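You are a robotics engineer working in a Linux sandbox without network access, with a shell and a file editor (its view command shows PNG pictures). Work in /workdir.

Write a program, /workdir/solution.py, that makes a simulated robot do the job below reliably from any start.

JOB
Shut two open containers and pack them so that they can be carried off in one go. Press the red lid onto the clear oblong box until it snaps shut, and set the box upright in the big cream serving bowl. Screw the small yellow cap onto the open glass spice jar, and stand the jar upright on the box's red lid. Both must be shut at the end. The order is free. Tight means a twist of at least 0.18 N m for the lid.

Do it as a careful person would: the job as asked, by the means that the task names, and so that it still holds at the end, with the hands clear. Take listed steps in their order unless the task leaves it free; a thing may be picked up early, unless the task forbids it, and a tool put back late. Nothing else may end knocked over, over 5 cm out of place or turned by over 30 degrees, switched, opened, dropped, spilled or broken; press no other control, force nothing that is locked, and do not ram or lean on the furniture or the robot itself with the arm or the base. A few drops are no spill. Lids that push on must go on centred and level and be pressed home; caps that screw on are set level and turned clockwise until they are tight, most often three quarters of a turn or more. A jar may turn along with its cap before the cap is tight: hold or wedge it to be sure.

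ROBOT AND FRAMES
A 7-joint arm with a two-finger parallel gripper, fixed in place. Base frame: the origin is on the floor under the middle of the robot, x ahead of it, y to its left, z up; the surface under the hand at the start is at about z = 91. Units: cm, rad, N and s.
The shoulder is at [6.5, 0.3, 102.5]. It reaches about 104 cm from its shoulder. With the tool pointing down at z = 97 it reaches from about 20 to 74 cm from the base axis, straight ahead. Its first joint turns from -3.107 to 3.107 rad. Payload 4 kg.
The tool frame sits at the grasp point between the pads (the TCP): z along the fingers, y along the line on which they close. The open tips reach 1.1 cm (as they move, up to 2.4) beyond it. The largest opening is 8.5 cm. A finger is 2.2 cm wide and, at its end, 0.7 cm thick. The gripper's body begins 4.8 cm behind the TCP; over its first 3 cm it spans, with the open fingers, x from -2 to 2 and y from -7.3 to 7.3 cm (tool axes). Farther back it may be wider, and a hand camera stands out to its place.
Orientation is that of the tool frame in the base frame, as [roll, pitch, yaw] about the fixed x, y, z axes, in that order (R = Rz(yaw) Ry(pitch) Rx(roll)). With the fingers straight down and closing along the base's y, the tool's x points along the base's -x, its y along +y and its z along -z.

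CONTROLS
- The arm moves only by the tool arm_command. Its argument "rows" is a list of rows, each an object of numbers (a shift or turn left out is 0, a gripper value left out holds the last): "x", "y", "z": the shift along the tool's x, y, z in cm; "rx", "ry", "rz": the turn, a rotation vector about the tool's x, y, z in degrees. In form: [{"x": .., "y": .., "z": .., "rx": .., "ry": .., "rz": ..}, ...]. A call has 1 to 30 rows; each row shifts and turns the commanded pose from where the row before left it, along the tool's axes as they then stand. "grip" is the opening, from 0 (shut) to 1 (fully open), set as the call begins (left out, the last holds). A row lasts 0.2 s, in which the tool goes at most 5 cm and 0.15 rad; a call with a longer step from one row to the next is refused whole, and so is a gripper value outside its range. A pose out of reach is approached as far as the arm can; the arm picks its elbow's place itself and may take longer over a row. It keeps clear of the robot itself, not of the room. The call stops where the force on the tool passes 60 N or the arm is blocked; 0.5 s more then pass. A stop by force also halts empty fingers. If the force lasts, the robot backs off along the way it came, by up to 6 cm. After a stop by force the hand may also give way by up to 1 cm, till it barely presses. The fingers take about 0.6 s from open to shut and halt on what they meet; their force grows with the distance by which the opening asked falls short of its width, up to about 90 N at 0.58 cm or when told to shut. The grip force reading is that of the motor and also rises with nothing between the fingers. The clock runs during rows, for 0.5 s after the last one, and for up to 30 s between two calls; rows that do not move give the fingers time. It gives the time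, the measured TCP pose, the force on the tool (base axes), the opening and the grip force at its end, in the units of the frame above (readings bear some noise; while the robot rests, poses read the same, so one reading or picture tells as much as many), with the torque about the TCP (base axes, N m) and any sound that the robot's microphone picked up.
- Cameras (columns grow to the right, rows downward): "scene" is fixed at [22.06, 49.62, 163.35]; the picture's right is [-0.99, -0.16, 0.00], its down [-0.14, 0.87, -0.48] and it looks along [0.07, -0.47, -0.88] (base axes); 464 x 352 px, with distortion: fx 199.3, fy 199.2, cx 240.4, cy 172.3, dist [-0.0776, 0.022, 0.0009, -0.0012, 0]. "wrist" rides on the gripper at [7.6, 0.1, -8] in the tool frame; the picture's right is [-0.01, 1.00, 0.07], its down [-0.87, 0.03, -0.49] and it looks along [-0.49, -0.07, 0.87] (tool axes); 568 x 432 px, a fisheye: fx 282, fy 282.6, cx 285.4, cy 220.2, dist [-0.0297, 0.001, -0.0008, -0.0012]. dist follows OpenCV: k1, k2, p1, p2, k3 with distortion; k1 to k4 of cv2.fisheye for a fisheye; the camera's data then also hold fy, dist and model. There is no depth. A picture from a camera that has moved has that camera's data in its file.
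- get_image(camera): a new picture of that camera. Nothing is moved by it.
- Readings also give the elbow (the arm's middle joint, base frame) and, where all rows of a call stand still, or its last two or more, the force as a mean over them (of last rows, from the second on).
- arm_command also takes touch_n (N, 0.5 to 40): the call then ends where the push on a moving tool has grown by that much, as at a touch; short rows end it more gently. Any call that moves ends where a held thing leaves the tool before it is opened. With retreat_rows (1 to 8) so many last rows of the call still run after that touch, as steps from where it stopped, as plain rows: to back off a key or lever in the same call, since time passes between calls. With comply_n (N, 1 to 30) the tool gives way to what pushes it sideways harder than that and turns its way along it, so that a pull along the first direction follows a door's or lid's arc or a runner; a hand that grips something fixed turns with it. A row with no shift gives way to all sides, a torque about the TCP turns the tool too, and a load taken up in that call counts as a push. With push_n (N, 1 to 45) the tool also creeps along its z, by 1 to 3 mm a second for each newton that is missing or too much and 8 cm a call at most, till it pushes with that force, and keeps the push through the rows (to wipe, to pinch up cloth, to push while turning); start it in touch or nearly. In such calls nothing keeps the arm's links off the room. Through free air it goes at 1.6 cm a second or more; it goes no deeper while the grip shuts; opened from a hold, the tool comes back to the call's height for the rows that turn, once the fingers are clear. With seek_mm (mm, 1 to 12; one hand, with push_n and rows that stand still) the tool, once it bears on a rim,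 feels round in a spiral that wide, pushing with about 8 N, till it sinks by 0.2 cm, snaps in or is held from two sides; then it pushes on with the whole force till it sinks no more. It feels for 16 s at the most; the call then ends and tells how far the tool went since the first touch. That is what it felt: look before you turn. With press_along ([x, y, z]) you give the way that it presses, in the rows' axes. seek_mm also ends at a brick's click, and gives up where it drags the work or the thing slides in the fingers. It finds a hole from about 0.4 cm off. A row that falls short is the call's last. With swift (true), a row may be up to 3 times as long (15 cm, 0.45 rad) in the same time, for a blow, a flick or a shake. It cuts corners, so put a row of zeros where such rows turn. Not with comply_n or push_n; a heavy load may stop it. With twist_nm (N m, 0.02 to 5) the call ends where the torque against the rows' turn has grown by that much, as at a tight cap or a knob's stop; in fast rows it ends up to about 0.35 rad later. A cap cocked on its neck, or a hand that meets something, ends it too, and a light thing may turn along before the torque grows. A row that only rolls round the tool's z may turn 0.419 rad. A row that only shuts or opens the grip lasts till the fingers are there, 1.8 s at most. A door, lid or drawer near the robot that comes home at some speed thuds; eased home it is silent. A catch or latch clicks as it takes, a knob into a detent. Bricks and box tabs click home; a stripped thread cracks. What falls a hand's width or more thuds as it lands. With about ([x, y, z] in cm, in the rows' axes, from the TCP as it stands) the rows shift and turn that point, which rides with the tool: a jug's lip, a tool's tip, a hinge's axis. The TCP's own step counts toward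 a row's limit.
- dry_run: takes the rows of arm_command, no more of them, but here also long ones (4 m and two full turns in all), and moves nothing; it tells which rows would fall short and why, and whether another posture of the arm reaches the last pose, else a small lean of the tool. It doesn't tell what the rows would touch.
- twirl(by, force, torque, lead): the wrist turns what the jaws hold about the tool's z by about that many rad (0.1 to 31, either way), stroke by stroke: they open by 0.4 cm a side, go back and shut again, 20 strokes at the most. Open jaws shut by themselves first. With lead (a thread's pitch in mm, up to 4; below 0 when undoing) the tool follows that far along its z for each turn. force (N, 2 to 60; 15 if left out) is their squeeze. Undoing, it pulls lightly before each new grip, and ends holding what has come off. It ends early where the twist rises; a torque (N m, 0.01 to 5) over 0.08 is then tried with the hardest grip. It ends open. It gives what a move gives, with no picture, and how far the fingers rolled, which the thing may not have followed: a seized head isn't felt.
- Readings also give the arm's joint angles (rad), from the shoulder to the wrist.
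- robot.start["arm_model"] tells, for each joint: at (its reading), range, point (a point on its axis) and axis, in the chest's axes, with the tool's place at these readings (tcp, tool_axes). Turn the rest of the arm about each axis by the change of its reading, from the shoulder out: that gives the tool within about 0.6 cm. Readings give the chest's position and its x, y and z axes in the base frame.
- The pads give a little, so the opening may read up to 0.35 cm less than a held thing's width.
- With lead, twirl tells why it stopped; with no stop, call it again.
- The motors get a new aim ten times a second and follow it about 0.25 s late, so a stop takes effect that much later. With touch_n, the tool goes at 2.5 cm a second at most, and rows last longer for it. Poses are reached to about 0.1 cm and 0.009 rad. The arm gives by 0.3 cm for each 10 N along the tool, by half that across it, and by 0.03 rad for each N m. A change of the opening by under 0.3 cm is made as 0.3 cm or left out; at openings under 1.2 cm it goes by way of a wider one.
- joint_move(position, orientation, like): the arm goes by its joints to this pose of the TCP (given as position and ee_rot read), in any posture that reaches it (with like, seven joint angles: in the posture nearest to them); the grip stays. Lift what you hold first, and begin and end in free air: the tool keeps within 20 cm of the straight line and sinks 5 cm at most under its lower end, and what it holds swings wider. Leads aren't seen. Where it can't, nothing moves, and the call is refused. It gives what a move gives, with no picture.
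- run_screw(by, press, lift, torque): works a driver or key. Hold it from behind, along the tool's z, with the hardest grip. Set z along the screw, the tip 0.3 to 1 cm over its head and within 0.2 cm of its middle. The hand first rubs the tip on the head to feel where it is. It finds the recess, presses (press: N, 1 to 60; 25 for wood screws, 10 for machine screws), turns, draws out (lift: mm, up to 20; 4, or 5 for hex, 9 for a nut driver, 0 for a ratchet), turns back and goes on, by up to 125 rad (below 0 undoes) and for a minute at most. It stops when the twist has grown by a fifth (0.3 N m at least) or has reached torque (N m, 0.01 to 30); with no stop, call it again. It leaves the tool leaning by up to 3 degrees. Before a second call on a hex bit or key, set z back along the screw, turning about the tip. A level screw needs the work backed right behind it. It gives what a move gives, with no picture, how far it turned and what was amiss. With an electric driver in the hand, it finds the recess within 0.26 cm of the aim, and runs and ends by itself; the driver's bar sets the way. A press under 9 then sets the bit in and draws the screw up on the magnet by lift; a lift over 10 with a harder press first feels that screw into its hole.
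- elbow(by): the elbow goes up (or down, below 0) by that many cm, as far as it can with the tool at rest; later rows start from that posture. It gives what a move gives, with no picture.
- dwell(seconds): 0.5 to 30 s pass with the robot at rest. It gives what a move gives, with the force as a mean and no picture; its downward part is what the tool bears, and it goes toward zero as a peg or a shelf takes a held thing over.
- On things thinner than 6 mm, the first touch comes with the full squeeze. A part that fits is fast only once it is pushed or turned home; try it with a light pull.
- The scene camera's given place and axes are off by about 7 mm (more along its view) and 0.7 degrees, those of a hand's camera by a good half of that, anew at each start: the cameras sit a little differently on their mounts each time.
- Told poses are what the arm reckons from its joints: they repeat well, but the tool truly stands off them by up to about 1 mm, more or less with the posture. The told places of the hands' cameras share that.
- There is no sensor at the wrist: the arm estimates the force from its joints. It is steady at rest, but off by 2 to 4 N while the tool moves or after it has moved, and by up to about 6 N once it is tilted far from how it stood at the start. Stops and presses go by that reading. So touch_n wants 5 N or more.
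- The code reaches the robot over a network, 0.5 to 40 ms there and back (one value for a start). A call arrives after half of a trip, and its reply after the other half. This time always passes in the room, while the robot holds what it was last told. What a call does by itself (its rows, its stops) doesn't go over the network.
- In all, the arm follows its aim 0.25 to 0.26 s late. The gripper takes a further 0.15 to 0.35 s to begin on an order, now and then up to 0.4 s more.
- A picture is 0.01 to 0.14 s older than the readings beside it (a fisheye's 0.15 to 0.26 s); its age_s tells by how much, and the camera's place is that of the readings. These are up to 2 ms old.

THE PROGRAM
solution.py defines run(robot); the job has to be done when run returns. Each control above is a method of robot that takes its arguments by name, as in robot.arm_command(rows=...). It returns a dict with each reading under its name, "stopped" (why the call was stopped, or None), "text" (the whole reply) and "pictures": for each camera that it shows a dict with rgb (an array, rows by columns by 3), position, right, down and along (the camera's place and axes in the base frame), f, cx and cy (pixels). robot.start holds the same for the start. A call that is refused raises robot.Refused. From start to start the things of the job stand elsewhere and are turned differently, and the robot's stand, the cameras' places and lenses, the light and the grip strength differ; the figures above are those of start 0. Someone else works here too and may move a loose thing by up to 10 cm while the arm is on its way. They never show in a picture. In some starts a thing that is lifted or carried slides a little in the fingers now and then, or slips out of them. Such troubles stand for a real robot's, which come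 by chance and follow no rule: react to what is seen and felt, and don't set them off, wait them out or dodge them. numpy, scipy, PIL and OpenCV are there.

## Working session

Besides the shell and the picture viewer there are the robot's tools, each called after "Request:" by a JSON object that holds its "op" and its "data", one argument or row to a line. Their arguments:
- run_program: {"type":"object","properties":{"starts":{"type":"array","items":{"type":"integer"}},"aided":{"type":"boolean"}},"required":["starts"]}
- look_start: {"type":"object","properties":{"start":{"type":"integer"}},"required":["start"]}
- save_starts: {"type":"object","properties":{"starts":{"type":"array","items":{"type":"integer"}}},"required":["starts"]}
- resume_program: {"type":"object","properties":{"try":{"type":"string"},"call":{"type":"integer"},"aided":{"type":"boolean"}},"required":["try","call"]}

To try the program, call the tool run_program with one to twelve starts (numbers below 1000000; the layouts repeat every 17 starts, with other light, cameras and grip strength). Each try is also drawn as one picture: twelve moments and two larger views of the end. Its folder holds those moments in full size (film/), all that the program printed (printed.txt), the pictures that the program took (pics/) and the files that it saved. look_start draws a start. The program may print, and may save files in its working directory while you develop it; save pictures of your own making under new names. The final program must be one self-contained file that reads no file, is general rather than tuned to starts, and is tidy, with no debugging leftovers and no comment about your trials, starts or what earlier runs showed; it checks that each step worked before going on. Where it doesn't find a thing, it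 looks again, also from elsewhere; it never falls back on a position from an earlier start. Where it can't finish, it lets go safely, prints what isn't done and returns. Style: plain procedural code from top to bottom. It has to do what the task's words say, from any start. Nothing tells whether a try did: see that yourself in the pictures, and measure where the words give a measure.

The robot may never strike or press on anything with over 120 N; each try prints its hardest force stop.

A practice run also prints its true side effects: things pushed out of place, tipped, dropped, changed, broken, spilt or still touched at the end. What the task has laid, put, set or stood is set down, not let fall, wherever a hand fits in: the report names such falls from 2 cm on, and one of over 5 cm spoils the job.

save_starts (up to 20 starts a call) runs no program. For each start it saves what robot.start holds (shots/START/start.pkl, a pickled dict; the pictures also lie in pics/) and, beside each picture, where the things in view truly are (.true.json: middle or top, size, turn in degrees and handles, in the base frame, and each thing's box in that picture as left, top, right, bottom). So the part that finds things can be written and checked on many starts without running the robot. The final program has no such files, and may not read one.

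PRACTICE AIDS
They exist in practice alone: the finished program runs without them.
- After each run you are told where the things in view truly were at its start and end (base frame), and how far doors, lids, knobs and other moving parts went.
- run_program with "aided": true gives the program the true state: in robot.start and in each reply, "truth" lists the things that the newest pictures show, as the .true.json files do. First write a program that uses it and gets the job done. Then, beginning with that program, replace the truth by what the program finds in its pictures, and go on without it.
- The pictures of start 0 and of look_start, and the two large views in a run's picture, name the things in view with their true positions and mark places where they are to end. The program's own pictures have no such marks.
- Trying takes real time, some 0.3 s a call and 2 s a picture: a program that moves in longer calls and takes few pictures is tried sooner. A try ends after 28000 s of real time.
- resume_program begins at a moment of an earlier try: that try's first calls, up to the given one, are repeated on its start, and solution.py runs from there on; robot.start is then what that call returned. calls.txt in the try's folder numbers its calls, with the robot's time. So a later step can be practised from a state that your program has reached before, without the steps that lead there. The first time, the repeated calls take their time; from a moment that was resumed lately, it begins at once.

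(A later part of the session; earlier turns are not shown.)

```bash
cd /workdir && cat src/3_motion.py src/4_look.py
```

```text
# ---------------------------------------------------------------- reach and room

def posture(tcp, tool):
    """The arm's stretch, the wrist's bend and the hand's roll at this hand pose, with the elbow up."""
    wrist = tcp - HAND * tool[:, 2] - SHOULDER
    stretch = np.linalg.norm(wrist)
    kink = np.arccos(np.clip((stretch ** 2 + FOREARM ** 2 - UPPER_ARM ** 2) / (2 * FOREARM * stretch), -1, 1))
    forearm = turned(heading(bearing(wrist) + 90), np.degrees(kink)) @ wrist / stretch @ tool
    return stretch, np.degrees(np.arccos(forearm[2])), bearing(forearm)


def strain(tcp, tool):
    """0 where the arm reaches with ease, 1 near its limits, and growing fast beyond them."""
    stretch, bend, roll = posture(tcp, tool)
    return max((stretch - 68) / 4, (bend - 105) / 8, (25 - bend) / 10, (abs(roll) - 110) / 40, 0) ** 4


def obstacles(*without):
    return np.vstack([world["clutter"]] + [shell(k, pose) for k, pose in things.items() if k not in without])


def room(tcp, tool, width, points):
    """How far the hand stays from these points."""
    half = width / 2
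    low = np.array([(-1.1, -half - 1.4, -2), (-2, -max(half + 3.3, 5), -7.5), (-5.7, -4.2, -17), (-4.5, -4.5, -30)])
    high = np.c_[(1.1, 2, 10.3, 4.5), -low[:, 1], (tip_reach(width), tip_reach(width) - 3.2, -7.5, -17)]
    local = ((points[apart(points, tcp) < 26] - tcp) @ tool)[:, None]
    return np.linalg.norm(local - np.clip(local, low, high), axis=2).min(initial=9.0)


def room_for(kind, pose, points):
    """How far a thing at this pose stays from these points."""
    over = np.maximum(pose[2] - tall[kind] - points[:, 2], 0)
    return np.hypot(np.maximum(outside_of(kind, pose, points) - 0.4, 0), 1.5 * over).min(initial=9.0)


def crowding(gap):
    return max(3.0 - gap, 0) ** 3 / 4


def awkwardness(pose, hold, width, points, lift):
    """What speaks against coming down from this height to this hold on a thing."""
    hands = [hand_on(pose, hold, height) for height in (0, lift)]
    return strain(*hands[1]) + crowding(min(room(*hand, width, points) for hand in hands))


def within_reach(tcp, tool):
    """The hand pose drawn in towards the robot as far as need be."""
    while posture(tcp, tool)[0] > 71.5 and apart(tcp, SHOULDER) > 20:
        tcp = tcp - 0.25 * heading(bearing(tcp - SHOULDER))
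    return tcp, tool


def swing(start, goal, step, bow=0.0):
    """Hand poses that ease from start to goal round the robot, without winding the wrist past its stop."""
    ends = np.array([(bearing(tcp - SHOULDER), apart(tcp, SHOULDER), tcp[2]) for tcp, _ in (start, goal)])
    yaws = [end[0] + wrap(bearing(tool[:, 1]) + 90 - end[0]) for end, (_, tool) in zip(ends, (start, goal))]
    spin = yaws[1] - yaws[0]
    rest = Rotation.from_matrix(start[1].T @ turned(UP, -spin) @ goal[1]).as_rotvec(degrees=True)
    length = 1.15 * np.linalg.norm(goal[0] - start[0]) + 2 * abs(bow)
    count = int(max(length / step, (abs(spin) + np.linalg.norm(rest)) / 6.3)) + 1
    even = np.arange(1, count + 1) / count
    poses = []
    for share in 0.5 * even + 0.25 * (1 - np.cos(np.pi * even)):
        angle, radius, height = ends[0] + share * (ends[1] - ends[0])
        place = SHOULDER + (radius + bow * np.sin(np.pi * share)) * heading(angle)
        poses.append((np.r_[place[:2], height], turned(UP, share * spin) @ start[1] @ turned(rest, share)))
    return poses


def route(goal):
    """A low way to the goal that keeps the hand and its load clear, and the load over the counter."""
    start, held = (arm["tcp"], arm["tool"]), arm["held"]
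    points, step = obstacles(held), 2.0 if held else 3.2
    lowest = max(start[0][2], goal[0][2])
    lifts = np.arange(0, max(world["counter"] + TALLEST + 12 - lowest, 1), 1.5)
    best, least = None, np.inf
    for cost, lift, bow in sorted((0.3 * lift + 0.1 * abs(bow), lift, bow) for lift in lifts for bow in (0, -5, -10, 5)):
        if cost >= least:
            break
        first, last = (within_reach(np.r_[tcp[:2], lowest + lift], tool) for tcp, tool in (start, goal))
        poses = swing(start, first, step) + swing(first, last, step, bow) + swing(last, goal, step)
        for tcp, tool in poses:
            cost += crowding(room(tcp, tool, arm["width"], points)) + 5 * max(posture(tcp, tool)[0] - 72, 0)
            if held:
                load = held_pose(tcp, tool)
                cost += crowding(room_for(held, load, points)) + 0.1 * max(5 - from_edge(load), 0)
            if cost >= least:
                break
        if cost < least:
            best, least = poses, cost
    return best


# ---------------------------------------------------------------- moving

def read(reply):
    arm.update(tcp=np.array(reply["position"], float), tool=Rotation.from_euler("xyz", reply["ee_rot"]).as_matrix(),
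               width=min(reply["width"], FULL_OPENING), push=reply["wrist_force"][2],
               roll=np.degrees(reply["joint angles"][6]))
    dev_reply(reply) #D
    return reply


def follow(robot, poses, **options):
    """Move through hand poses, one row each. Tells whether a touch that was asked for ended the move."""
    rows, tcp, tool = [], arm["tcp"], arm["tool"]
    for next_tcp, next_tool in poses:
        turn = Rotation.from_matrix(tool.T @ next_tool).as_rotvec(degrees=True)
        rows.append(dict(zip(("x", "y", "z", "rx", "ry", "rz"), np.r_[(next_tcp - tcp) @ tool, turn].tolist())))
        tcp, tool = next_tcp, next_tool
    for first in range(0, len(rows), 30):
        stopped = read(robot.arm_command(rows=rows[first:first + 30], **options))["stopped"]
        if stopped and "touch_n" in options and "asked" in stopped:
            return True
        if stopped:
            raise Trouble(stopped)
    return False


def glide(robot, tcp, tool=None, step=1.0, **options):
    """Move in a straight line."""
    turn = np.zeros(3) if tool is None else Rotation.from_matrix(arm["tool"].T @ tool).as_rotvec(degrees=True)
    count = int(max(np.linalg.norm(tcp - arm["tcp"]) / step, np.linalg.norm(turn) / min(8 * step, 8))) + 1
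    return follow(robot, [(arm["tcp"] + share * (tcp - arm["tcp"]), arm["tool"] @ turned(turn, share))
                          for share in np.arange(1, count + 1) / count], **options)


def settle(robot, tcp, tool, within):
    """Move to a hand pose nearby and correct what the joints' friction leaves of the way."""
    glide(robot, tcp, tool, 0.5)
    for _ in range(20):
        if np.all(np.abs(tcp - arm["tcp"]) <= within):
            break
        if arm["push"] > 12:
            raise Trouble("something is in the hand's way")
        glide(robot, arm["tcp"] + 0.8 * (tcp - arm["tcp"]))


def travel(robot, tcp, tool):
    follow(robot, route((tcp, tool)) + [(tcp, tool)])
    if np.linalg.norm(tcp - arm["tcp"]) > 2 or np.trace(tool.T @ arm["tool"]) < 2.97:
        raise Trouble("the arm fell short of its aim")


def rise(robot, height, step=1.0):
    glide(robot, *within_reach(arm["tcp"] + height * UP, arm["tool"]), step)


def feel_down(robot, depth, step=0.06):
    """Go down slowly till something bears the hand, and tell whether it did."""
    return glide(robot, arm["tcp"] - depth * UP, step=step, touch_n=5)


def ease_off(robot):
    """Take back a push, so that the hand does not plunge when it lets go."""
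    for _ in range(8):
        if arm["push"] < 5:
            break
        read(robot.arm_command(rows=[{"z": -0.035 * arm["push"]}] * 2))


def set_opening(robot, width):
    read(robot.arm_command(rows=[{}], grip=float(np.clip(width / FULL_OPENING, 0, 1))))


# ---------------------------------------------------------------- looking

AREA = ((35, -62), (86, 55))
SURVEY = ((36, 44, 0), (12, 44, 0), (-12, 44, 0), (-36, 44, 0), (-36, 58, -65), (-8, 58, -65), (-4, 58, 65), (26, 58, 65))
SLACK = {"lid": (2, 2, 2, 10, 0, 0, 0.2, 0.2), "box": (1, 1, 0, 5, 0, 0, 0.2, 0.2), "cap": (2, 2, 0, 0, 0, 0, 0.1, 0.1),
         "jar": (0.5, 0.5, 0, 0, 0, 0, 0, 0), "bowl": (2, 2, 1, 0, 0, 0, 0.4, 0.4)}
LEEWAY = {"lid": 2.5, "box": 2.5, "cap": 90, "jar": 90, "bowl": 90}
LEAST_SCORE = {"lid": 0.5, "box": 0.26, "cap": 0.5, "jar": 0.4, "bowl": 0.4}


def snap(robot):
    load = shell(arm["held"], held_pose(arm["tcp"], arm["tool"])) if arm["held"] else None
    picture = robot.get_image(camera="wrist")["pictures"]["wrist"]
    dev_picture(picture, load) #D
    return make_view(picture, arm["tcp"], arm["tool"], arm["width"], load)


def leaning(angle, lean, turn):
    return pointing(angle, lean) @ turned(UP, -turn)


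def unwind(robot):
    """Bring the arm high over the counter into a posture with the elbow up and the wrist in mid range."""
    rise(robot, max(world["counter"] + 30 - arm["tcp"][2], 0), 3.0)
    angle = bearing(arm["tcp"] - SHOULDER)
    place = np.r_[(SHOULDER + 42 * heading(angle))[:2], world["counter"] + 30]
    read(robot.joint_move(position=place.tolist(), like=[float(np.radians(angle)), 0.3, 0, 1.3, 0, 1.5, 0],
                          orientation=Rotation.from_matrix(pointing(angle, 15)).as_euler("xyz").tolist()))


def survey(robot, shift=0):
    """Pictures of the whole counter."""
    unwind(robot)
    views = []
    for angle, radius, turn in SURVEY:
        place = SHOULDER + radius * heading(angle + shift)
        travel(robot, np.r_[place[:2], world["counter"] + 28], leaning(angle + shift, 17, turn))
        views.append(snap(robot))
    return views


def look_at(robot, kind, turn):
    """A picture from close above a thing, aimed past whatever the hand holds."""
    target = things[kind][:3] - tall[kind] / 2 * UP
    angle, height = bearing(target - SHOULDER), world["counter"] + TALLEST + (8 if kind == "bowl" else 3.5)
    eye, sight = np.array([8.0, 0.0, -8.0]), np.array([-0.42 if kind == "jar" else -0.16, 0.0, 1.0])
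    if arm["held"]:
        height += tall[arm["held"]]
        sight[:2] = 0, -0.11 * ((held_pose(arm["tcp"], arm["tool"])[:3] - arm["tcp"]) @ arm["tool"])[1]
    for lean in range(0, 60, 3):
        tool = leaning(angle, lean, turn)
        tcp = target - tool @ (eye + sight * (target[2] - height - tool[2] @ eye) / (tool[2] @ sight))
        if posture(tcp, tool)[0] < 70:
            break
    travel(robot, tcp, tool)
    return snap(robot)


def taken_places(kind):
    """Places where a pale or brown thing can't be, as another thing stands there."""
    radii = {"cap": 3.5, "lid": 5, "bowl": 12} if kind in ("box", "jar") else {}
    return [(things[other], radius) for other, radius in radii.items() if other != arm["held"]]


def spot(kind, views, radius):
    """The thing's pose if the pictures show it this near to where it is expected, or None."""
    guess = things[kind]
    pose, score = search(kind, views, guess[:2] - radius, guess[:2] + radius, guess[2], taken_places(kind))
    slack = np.add(SLACK[kind], (0, 0, 0, 0, 5, 5, 0, 0) if kind == "lid" else 0)
    found, _, share = fit({kind: pose}, {kind: slack}, views, (1.5, 0.9, 0.5, 0.3) if kind == "lid" else (0.5, 0.3, 0.3))
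    dev_pose("spot r%g score %.2f share %.2f" % (radius, score, share[kind]), kind, found[kind]) #D
    if score > LEAST_SCORE[kind] and share[kind] > 0.45 and np.abs(pose - guess)[:2].max() < radius - 0.5:
        return found[kind]
    return None


def locate(robot, kind):
    """Look closely at a thing from two sides. Where it isn't found, survey the counter anew."""
    ruled_out = []
    for attempt in range(6):
        turn = (70 if arm["roll"] > 0 else -70) * (1 - 0.08 * attempt)
        views, guess = [look_at(robot, kind, turn), look_at(robot, kind, -turn)], things[kind]
        pose = spot(kind, views, 2.5)
        pose = spot(kind, views, 13) if pose is None else pose
        if pose is None:
            views = survey(robot, 6 * (-1) ** attempt)
            things[kind] = search(kind, views, *AREA, world["counter"] + tall[kind], taken_places(kind) + ruled_out)[0]
            ruled_out.append((things[kind], 5))
            map_counter(views)
            continue
        things[kind] = pose
        if apart(pose, guess) < 4:
            return pose
    raise Trouble(f"the {kind} is nowhere to be seen")


def still_there(kind, view):
    """The thing's pose in this picture if nobody has moved it, or None."""
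    pose = spot(kind, [view], 3)
    if pose is None or apart(pose, things[kind]) > 0.9 or abs(wrap(pose[3] - things[kind][3], 180)) > LEEWAY[kind]:
        print("CHECK FAILED", kind, "truly unmoved" if dev_unmoved(kind) else "truly moved") #D
        return None
    return upright(pose, things[kind][2], things[kind][3])


def take_stock(robot):
    """Find the things, the counter and the clutter, and how the camera sits on the hand."""
    for shift in (0, 6, -6):
        views = survey(robot, shift)
        rough = {kind: search(kind, views, *AREA, world["counter"] + HEIGHT[kind])[0] for kind in ("lid", "cap", "bowl")}
        slack = {kind: np.maximum(SLACK[kind], (0, 0, 2, 0, 0, 0, 0, 0)) for kind in rough}
        found, mount, share = fit(rough, slack, views, (1.5, 0.9, 0.5, 0.3), (0.4, 0.4, 0.4, 0.5, 0.5, 0.5))
        if share["lid"] > 0.7:
            things.update(found)
            world.update(mount=mount, counter=found["lid"][2] - HEIGHT["lid"])
            for kind in ("box", "jar"):
                things[kind] = search(kind, views, *AREA, world["counter"] + HEIGHT[kind], taken_places(kind))[0]
            map_counter(views)
            set_counter(world["counter"])
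            for kind in things: dev_pose("survey", kind, things[kind]) #D
            return
    raise Trouble("the lid is nowhere to be seen")


def set_counter(height):
    """Take over a better measure of the counter's height."""
    change = height - world["counter"]
    world["counter"] = height
    world["mount"][2] -= change
    world["clutter"][:, 2] += change
    for kind, pose in things.items():
        pose[2] = height + tall[kind]
```

```bash
cd /workdir && cat src/5_job.py
```

```text
# ---------------------------------------------------------------- taking and putting

HOVER = 2.0


def holds_on(kind):
    """The opening to come with, the width to be gripped, and the holds, each with what speaks against it."""
    if kind == "lid":
        across, height = RIM / 2 - SHAPE["lid"][1], tip_reach(0) - RECESS + 0.06
        return 2.5, RIM, [(0.3 * abs(along), (np.array([along, across, height]), pointing(yaw)))
                          for along in (0, -2, 2) for yaw in (0, 180)]
    if kind == "box":
        walls = (((0, -3.9, -0.3), 0), ((7.5, 0, -0.3), 90))
        return 3.0, 0.4, [(0.01 * (lean + yaw), (np.array(place), pointing(yaw + turn, lean)))
                          for place, yaw in walls for turn in (0, 180) for lean in (0, 15, 30)]
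    if tall[kind] > 5:
        return 7.5, 4.25, [(0.01 * abs(lean - 30), ((6.3 - tall[kind]) * UP, pointing(0, lean))) for lean in (15, 30, 45)]
    return 6.0, 3.85, [(0.05 * abs(lean), ((0.75 + 0.015 * abs(lean)) * UP, pointing(0, lean))) for lean in (0, -18, 18)]


def handiest(pose, every, hold, width, points, lift=HOVER):
    """Of a thing's like-looking turns, the one that suits this hold best, with what speaks against it."""
    options = []
    for turn in range(0, 360, every):
        alike = upright(pose, pose[2], pose[3] + turn)
        roll = posture(*hand_on(alike, hold))[2]
        options.append((awkwardness(alike, hold, width, points, lift) + 0.002 * abs(roll), alike))
    return min(options, key=lambda option: option[0])


def choose(kind, goal, support=None):
    """The best way to bring a thing to its goal: what speaks against it, the hold, and both poses turned to suit."""
    width, _, holds = holds_on(kind)
    every, options = 180 if kind in ("lid", "box") else 15, []
    for cost, hold in holds:
        taking, start = handiest(things[kind], every, hold, width, obstacles(kind))
        putting, end = handiest(goal, every if support else 15, hold, width, obstacles(kind, support), 2 * HOVER)
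        options.append((cost + taking + putting, hold, start, end))
    print("   choose", kind, [round(float(o[0]), 1) for o in options]) #D
    return min(options, key=lambda option: option[0])


def close_on(robot, kind, hold):
    set_opening(robot, 0)
    if abs(arm["width"] - holds_on(kind)[1]) > 0.35:
        raise Trouble(f"the fingers missed the {kind}")
    arm.update(held=kind, hold=hold, taken_from=things[kind].copy())


def check_hold():
    if arm["width"] < holds_on(arm["held"])[1] - 0.7:
        raise Trouble(f"the {arm['held']} slipped out of the fingers")


def touch_lid(robot, tool):
    """Touch the lid's middle with shut fingers, and take over its place and height."""
    set_opening(robot, 0)
    travel(robot, things["lid"][:3] + HOVER * UP - tip_reach(0) * tool[:, 2], tool)
    lid = still_there("lid", snap(robot))
    if lid is None:
        raise Trouble("the lid has moved")
    settle(robot, lid[:3] + 0.8 * UP - tip_reach(0) * tool[:, 2], tool, 0.15)
    if not feel_down(robot, 2.6):
        raise Trouble("the lid was not felt")
    dev_state("touch") #D
    lid[2] = arm["tcp"][2] + tip_reach(0) * tool[2, 2] - 1.1 * abs(tool[2, 0]) + RECESS
    things["lid"] = lid


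def pinch_rim(robot, hold):
    """Take the lid by its raised rim. The rim is so low that its height is felt first."""
    touch_lid(robot, hand_on(things["lid"], hold)[1])
    rise(robot, 1.2)
    set_opening(robot, holds_on("lid")[0])
    settle(robot, *hand_on(things["lid"], hold, 1.0), 0.1)
    settle(robot, *hand_on(things["lid"], hold), (0.12, 0.12, 0.03))
    close_on(robot, "lid", hold)
    dev_state("pinched") #D


def clear_of(hold):
    """How far the hand has to be drawn back for its fingers to be clear of the thing."""
    return (tip_reach(0) - hold[0][2] + 1.0) / -hold[1][2, 2]


def reach_round(robot, kind, hold):
    """Come down on a thing with open fingers."""
    set_opening(robot, holds_on(kind)[0])
    tcp, tool = hand_on(things[kind], hold)
    travel(robot, tcp - clear_of(hold) * tool[:, 2], tool)
    if still_there(kind, snap(robot)) is None:
        raise Trouble(f"the {kind} has moved")
    if glide(robot, tcp, tool, 0.45, touch_n=9):
        raise Trouble(f"the hand met something on its way to the {kind}")
    settle(robot, tcp, tool, 0.1)


def release(robot):
    """Open the fingers and draw them back."""
    kind = arm["held"]
    ease_off(robot)
    things[kind], arm["held"] = held_pose(arm["tcp"], arm["tool"]), None
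    set_opening(robot, holds_on(kind)[0])
    glide(robot, *within_reach(arm["tcp"] - clear_of(arm["hold"]) * arm["tool"][:, 2], arm["tool"]))
    dev_state("released") #D


def carry(robot, pose, lift=0.0):
    if arm["tcp"][2] < hand_on(arm["taken_from"], arm["hold"], 0.5)[0][2]:
        rise(robot, 0.8, 0.4)
    travel(robot, *hand_on(pose, arm["hold"], lift))
    check_hold()


def carry_over(robot, kind, pose_over):
    """Carry the held thing to its pose over another, following that one if it has been moved meanwhile."""
    for _ in range(3):
        carry(robot, pose_over())
        view = snap(robot)
        pose = still_there(kind, view)
        if pose is not None:
            return view, pose
        yaw = things[kind][3]
        things[kind][3] = yaw + wrap(locate(robot, kind)[3] - yaw, 180)
    raise Trouble(f"the {kind} keeps moving")


def set_down(robot, goal):
    """Lower the held thing at its goal till it stands, and let go."""
    settle(robot, *hand_on(goal, arm["hold"], 0.8), 0.1)
    dev_state("over goal") #D
    if not feel_down(robot, 1.8):
        raise Trouble(f"nothing bears the {arm['held']}")
    dev_state("down") #D
    release(robot)


def spot_cost(kind, places):
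    """What speaks against working on a thing at these places: reach, the counter's edge and things nearby."""
    points = obstacles(kind)
    needed = SHAPE[kind][0] + np.where(points[:, 2] > world["counter"] + tall[kind] + 1, 10, 6)
    lack = np.array([(needed - apart(points, place)).max() for place in places])
    return np.maximum([lack, apart(places, SHOULDER) - 56, SHAPE[kind][0] + 5 - from_edge(places)], 0).sum(0)


def handy_place(kind, near):
    """The thing's pose at the nearest place with room to work on it."""
    places = world["bare"][::3]
    place = places[np.argmin(spot_cost(kind, places) + 0.1 * apart(places, near))]
    return upright(place, world["counter"] + tall[kind], near[3])


def make_handy(robot, kind):
    _, hold, things[kind], goal = choose(kind, handy_place(kind, things[kind]))
    reach_round(robot, kind, hold)
    close_on(robot, kind, hold)
    carry(robot, goal, 0.8)
    set_down(robot, goal)


# ---------------------------------------------------------------- the box

# The lid's way onto the box: along, across, its top over the box's, roll and pitch. The lid has hardly any play,
# so first an end tab and then one side of the skirt hook over the light box and draw it into line.
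SEATING = np.array([(0.7, 0.4, 3.7, 0, 4), (0.7, 0.4, 2.65, 0, 4), (-0.2, 0.4, 2.65, 0, 4), (-0.55, 0.4, 2.25, 0, 0),
                    (-0.45, 0.75, 1.9, -8, 0), (-0.45, -0.15, 1.9, -8, 0), (-0.45, -0.55, 1.05, 0, 0)])


def over_box(along, across, height, roll=0.0, pitch=0.0):
    box = things["box"]
    return np.r_[box[:3] + axes_of(box) @ (along, across, height), box[3], roll, pitch, 0, 0]


def beside_box():
    """A pose of the lid from which the camera sees the box past it."""
    for across in (4.5, 3.5, 2.5, 1.5):
        pose = over_box(0, across, 4.4, 8)
        if room_for("lid", pose, obstacles("lid", "box")) > 1.5:
            break
    return pose


def see_lid_hold(view):
    """Measure how far the lid has slid along its rim and swung in the fingers."""
    view = dict(view, open=open_sight(view, arm["tcp"], arm["width"], None))
    pose = held_pose(arm["tcp"], arm["tool"])
    found, _, share = fit({"lid": pose}, {"lid": (1, 1, 0.3, 1, 3, 3, 0, 0)}, [view], (1.5, 0.9, 0.5, 0.3))
    dev_pose("in hand share %.2f" % share["lid"], "lid", found["lid"]); dev_pose("   expected", "lid", pose) #D
    if share["lid"] < 0.5:
        raise Trouble("the lid does not sit right in the fingers")
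    along = axes_of(pose)[:, 0]
    pose[:3] += along * (along @ (found["lid"] - pose)[:3])
    pose[5] = found["lid"][5]
    arm["hold"] = hold_of(pose)


def lay_lid(robot):
    locate(robot, "box")
    cost, hold, things["lid"], goal = choose("lid", over_box(0, 0, 1), "box")
    things["box"][3] = goal[3]
    pinch_rim(robot, hold)
    set_counter(things["lid"][2] - HEIGHT["lid"])
    for _ in range(3):
        view, things["box"] = carry_over(robot, "box", beside_box)
        see_lid_hold(view)
        side = -np.sign(axes_of(things["box"])[:, 1] @ (things["box"][:3] - SHOULDER))
        stages = SEATING * (1, side, 1, side, 1)
        settle(robot, *hand_on(over_box(*stages[0]), arm["hold"]), 0.08)
        path = np.vstack([np.linspace(a, b, 6)[1:] for a, b in zip(stages, stages[1:])])
        caught = follow(robot, [hand_on(over_box(*stage), arm["hold"]) for stage in path], touch_n=12)
        dev_fit(caught) #D
        check_hold()
        if not caught:
            release(robot)
            return
        rise(robot, over_box(*stages[0])[2] - held_pose(arm["tcp"], arm["tool"])[2], 0.4)
    raise Trouble("the lid does not go onto the box")


def press_lid(robot):
    lid = things["lid"]
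    above = upright(lid, lid[2] + tip_reach(0), bearing(arm["tool"][:, 0]))
    for lean in (0, 6, 12):
        hold = (np.zeros(3), pointing(0, lean))
        cost, pose = handiest(above, 15, hold, 0, obstacles("lid", "box"))
        if cost < 1:
            break
    touch_lid(robot, hand_on(pose, hold)[1])
    print("loose top", round(things["lid"][2] - world["counter"], 2), lean) #D
    if abs(things["lid"][2] - world["counter"] - SHUT_BOX) > 0.4:
        raise Trouble("the lid lies askew on the box")
    for force in (25, 45, 45):
        reply = read(robot.arm_command(rows=[{}] * 8, push_n=force, press_along=(-UP @ arm["tool"]).tolist()))
        dev_state("pressed") #D
        if "snap" in str(reply.get("heard")):
            break
    else:
        raise Trouble("the lid did not snap shut")
    tall["lid"], things["lid"][2] = SHUT_BOX, world["counter"] + SHUT_BOX
    del things["box"]
    ease_off(robot)
    rise(robot, HOVER)


def shut_box(robot):
    if locate(robot, "lid")[2] < world["counter"] + HEIGHT["box"]:
        lay_lid(robot)
    press_lid(robot)


def stow_box(robot):
    top = world["counter"] + BOX_IN_BOWL + SHUT_BOX
    locate(robot, "bowl")
    locate(robot, "lid")
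    _, hold, things["lid"], goal = choose("lid", upright(things["bowl"], top))
    pinch_rim(robot, hold)
    view, _ = carry_over(robot, "bowl", lambda: upright(things["bowl"], top + 3.0, goal[3]))
    see_lid_hold(view)
    set_down(robot, upright(things["bowl"], top, goal[3]))


# ---------------------------------------------------------------- the jar

def centre(robot, kind, height):
    """Grip a round thing twice, crosswise, which tells exactly where its middle is. It stays in the hand."""
    width, points = holds_on(kind)[0], obstacles(kind)
    holds = [((height - tall[kind]) * UP, pointing(yaw)) for yaw in (0, 45, 90)]
    turns = [upright(things[kind], things[kind][2], yaw) for yaw in range(0, 360, 15)]
    costs = [sum(awkwardness(pose, hold, width, points, HOVER) + 0.001 * abs(posture(*hand_on(pose, hold))[2])
                 for hold in holds) for pose in turns]
    print("centre cost", kind, round(min(costs), 2)) #D
    pose = things[kind] = turns[np.argmin(costs)]
    reach_round(robot, kind, holds[0])
    for hold in holds[::2]:
        arm["held"] = None
        set_opening(robot, width)
        settle(robot, *hand_on(pose, hold), 0.08)
        close_on(robot, kind, hold)
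        jaws = arm["tool"][:, 1]
        pose[:3] += jaws * (jaws @ (arm["tcp"] - pose[:3]))
    dev_pose("centred", kind, pose) #D
    arm["hold"] = hold_of(pose)


def on_neck():
    """The cap's pose where it would rest on the jar's lip, with the wrist wound back for a long stroke."""
    jar = things["jar"]
    return upright(jar, world["counter"] + HEIGHT["jar"] + HEIGHT["cap"], bearing(jar[:3] - SHOULDER) + 30)


def shut_jar(robot):
    unwind(robot)
    jar = locate(robot, "jar")
    if spot_cost("jar", jar[None, :3])[0] > 2:
        make_handy(robot, "jar")
    locate(robot, "cap")
    centre(robot, "jar", 6.8)
    release(robot)
    centre(robot, "cap", 2.55)
    carry_over(robot, "jar", lambda: on_neck() + (0, 0, HOVER, 0, 0, 0, 0, 0))
    goal = on_neck()
    settle(robot, *hand_on(goal, arm["hold"], 0.3), (0.04, 0.04, 0.15))
    dev_state("cap over jar") #D
    feel_down(robot, 2.2)
    dev_state("cap touch") #D
    if held_pose(arm["tcp"], arm["tool"])[2] > goal[2] - 0.7:
        read(robot.arm_command(rows=[{}] * 2, push_n=10, seek_mm=4))
        dev_state("seek") #D
    if held_pose(arm["tcp"], arm["tool"])[2] > goal[2] - 0.7:
        raise Trouble("the cap does not go onto the neck")
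    for stroke in range(6):
        tighten = stroke >= 2
        count = int((arm["roll"] + 120) / 12)
        rows = [{"rz": 2.0}] * 25 if tighten else [{"rz": 12.0}] * count
        if tighten:
            read(robot.arm_command(rows=[{}] * 6, push_n=45))
        reply = read(robot.arm_command(rows=rows, push_n=45 if tighten else 10, twist_nm=0.28))
        dev_state("stroke") #D
        ease_off(robot)
        if tighten and reply["stopped"]:
            break
        if arm["roll"] < -60:
            tcp = arm["tcp"]
            set_opening(robot, 6)
            follow(robot, swing((tcp, arm["tool"]), (tcp, pointing(bearing(tcp - SHOULDER) + 60)), 2))
            settle(robot, tcp, pointing(bearing(tcp - SHOULDER) + 60), 0.07)
            set_opening(robot, 0)
    release(robot)
    things["cap"], tall["cap"] = upright(things["cap"], world["counter"] + SHUT_JAR), SHUT_JAR
    del things["jar"]


def stow_jar(robot):
    top = world["counter"] + BOX_IN_BOWL + SHUT_BOX - RECESS + SHUT_JAR
    locate(robot, "lid")
    locate(robot, "cap")
    _, hold, things["cap"], goal = choose("cap", upright(things["lid"], top), "lid")
    reach_round(robot, "cap", hold)
    close_on(robot, "cap", hold)
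    carry_over(robot, "lid", lambda: upright(things["lid"], top + 3.0, goal[3]))
    set_down(robot, upright(things["lid"], top, goal[3]))


def run(robot):
    dev_start(robot) #D
    arm.update(held=None)
    tall.update(HEIGHT)
    world.update(counter=91.0, mount=np.zeros(6), clutter=np.zeros((0, 3)))
    read(robot.start)
    try:
        for step in (take_stock, shut_box, stow_box, shut_jar, stow_jar):
            for attempt in range(3):
                try:
                    step(robot)
                    break
                except Trouble as trouble:
                    print("TROUBLE", trouble)
                    dev_state("trouble") #D
                    if arm["held"]:
                        read(robot.dwell(seconds=2)); snap(robot); dev_state("after"); return
            else:
                return
        unwind(robot)
        print("DONE")
    finally: dev_end() #D
```

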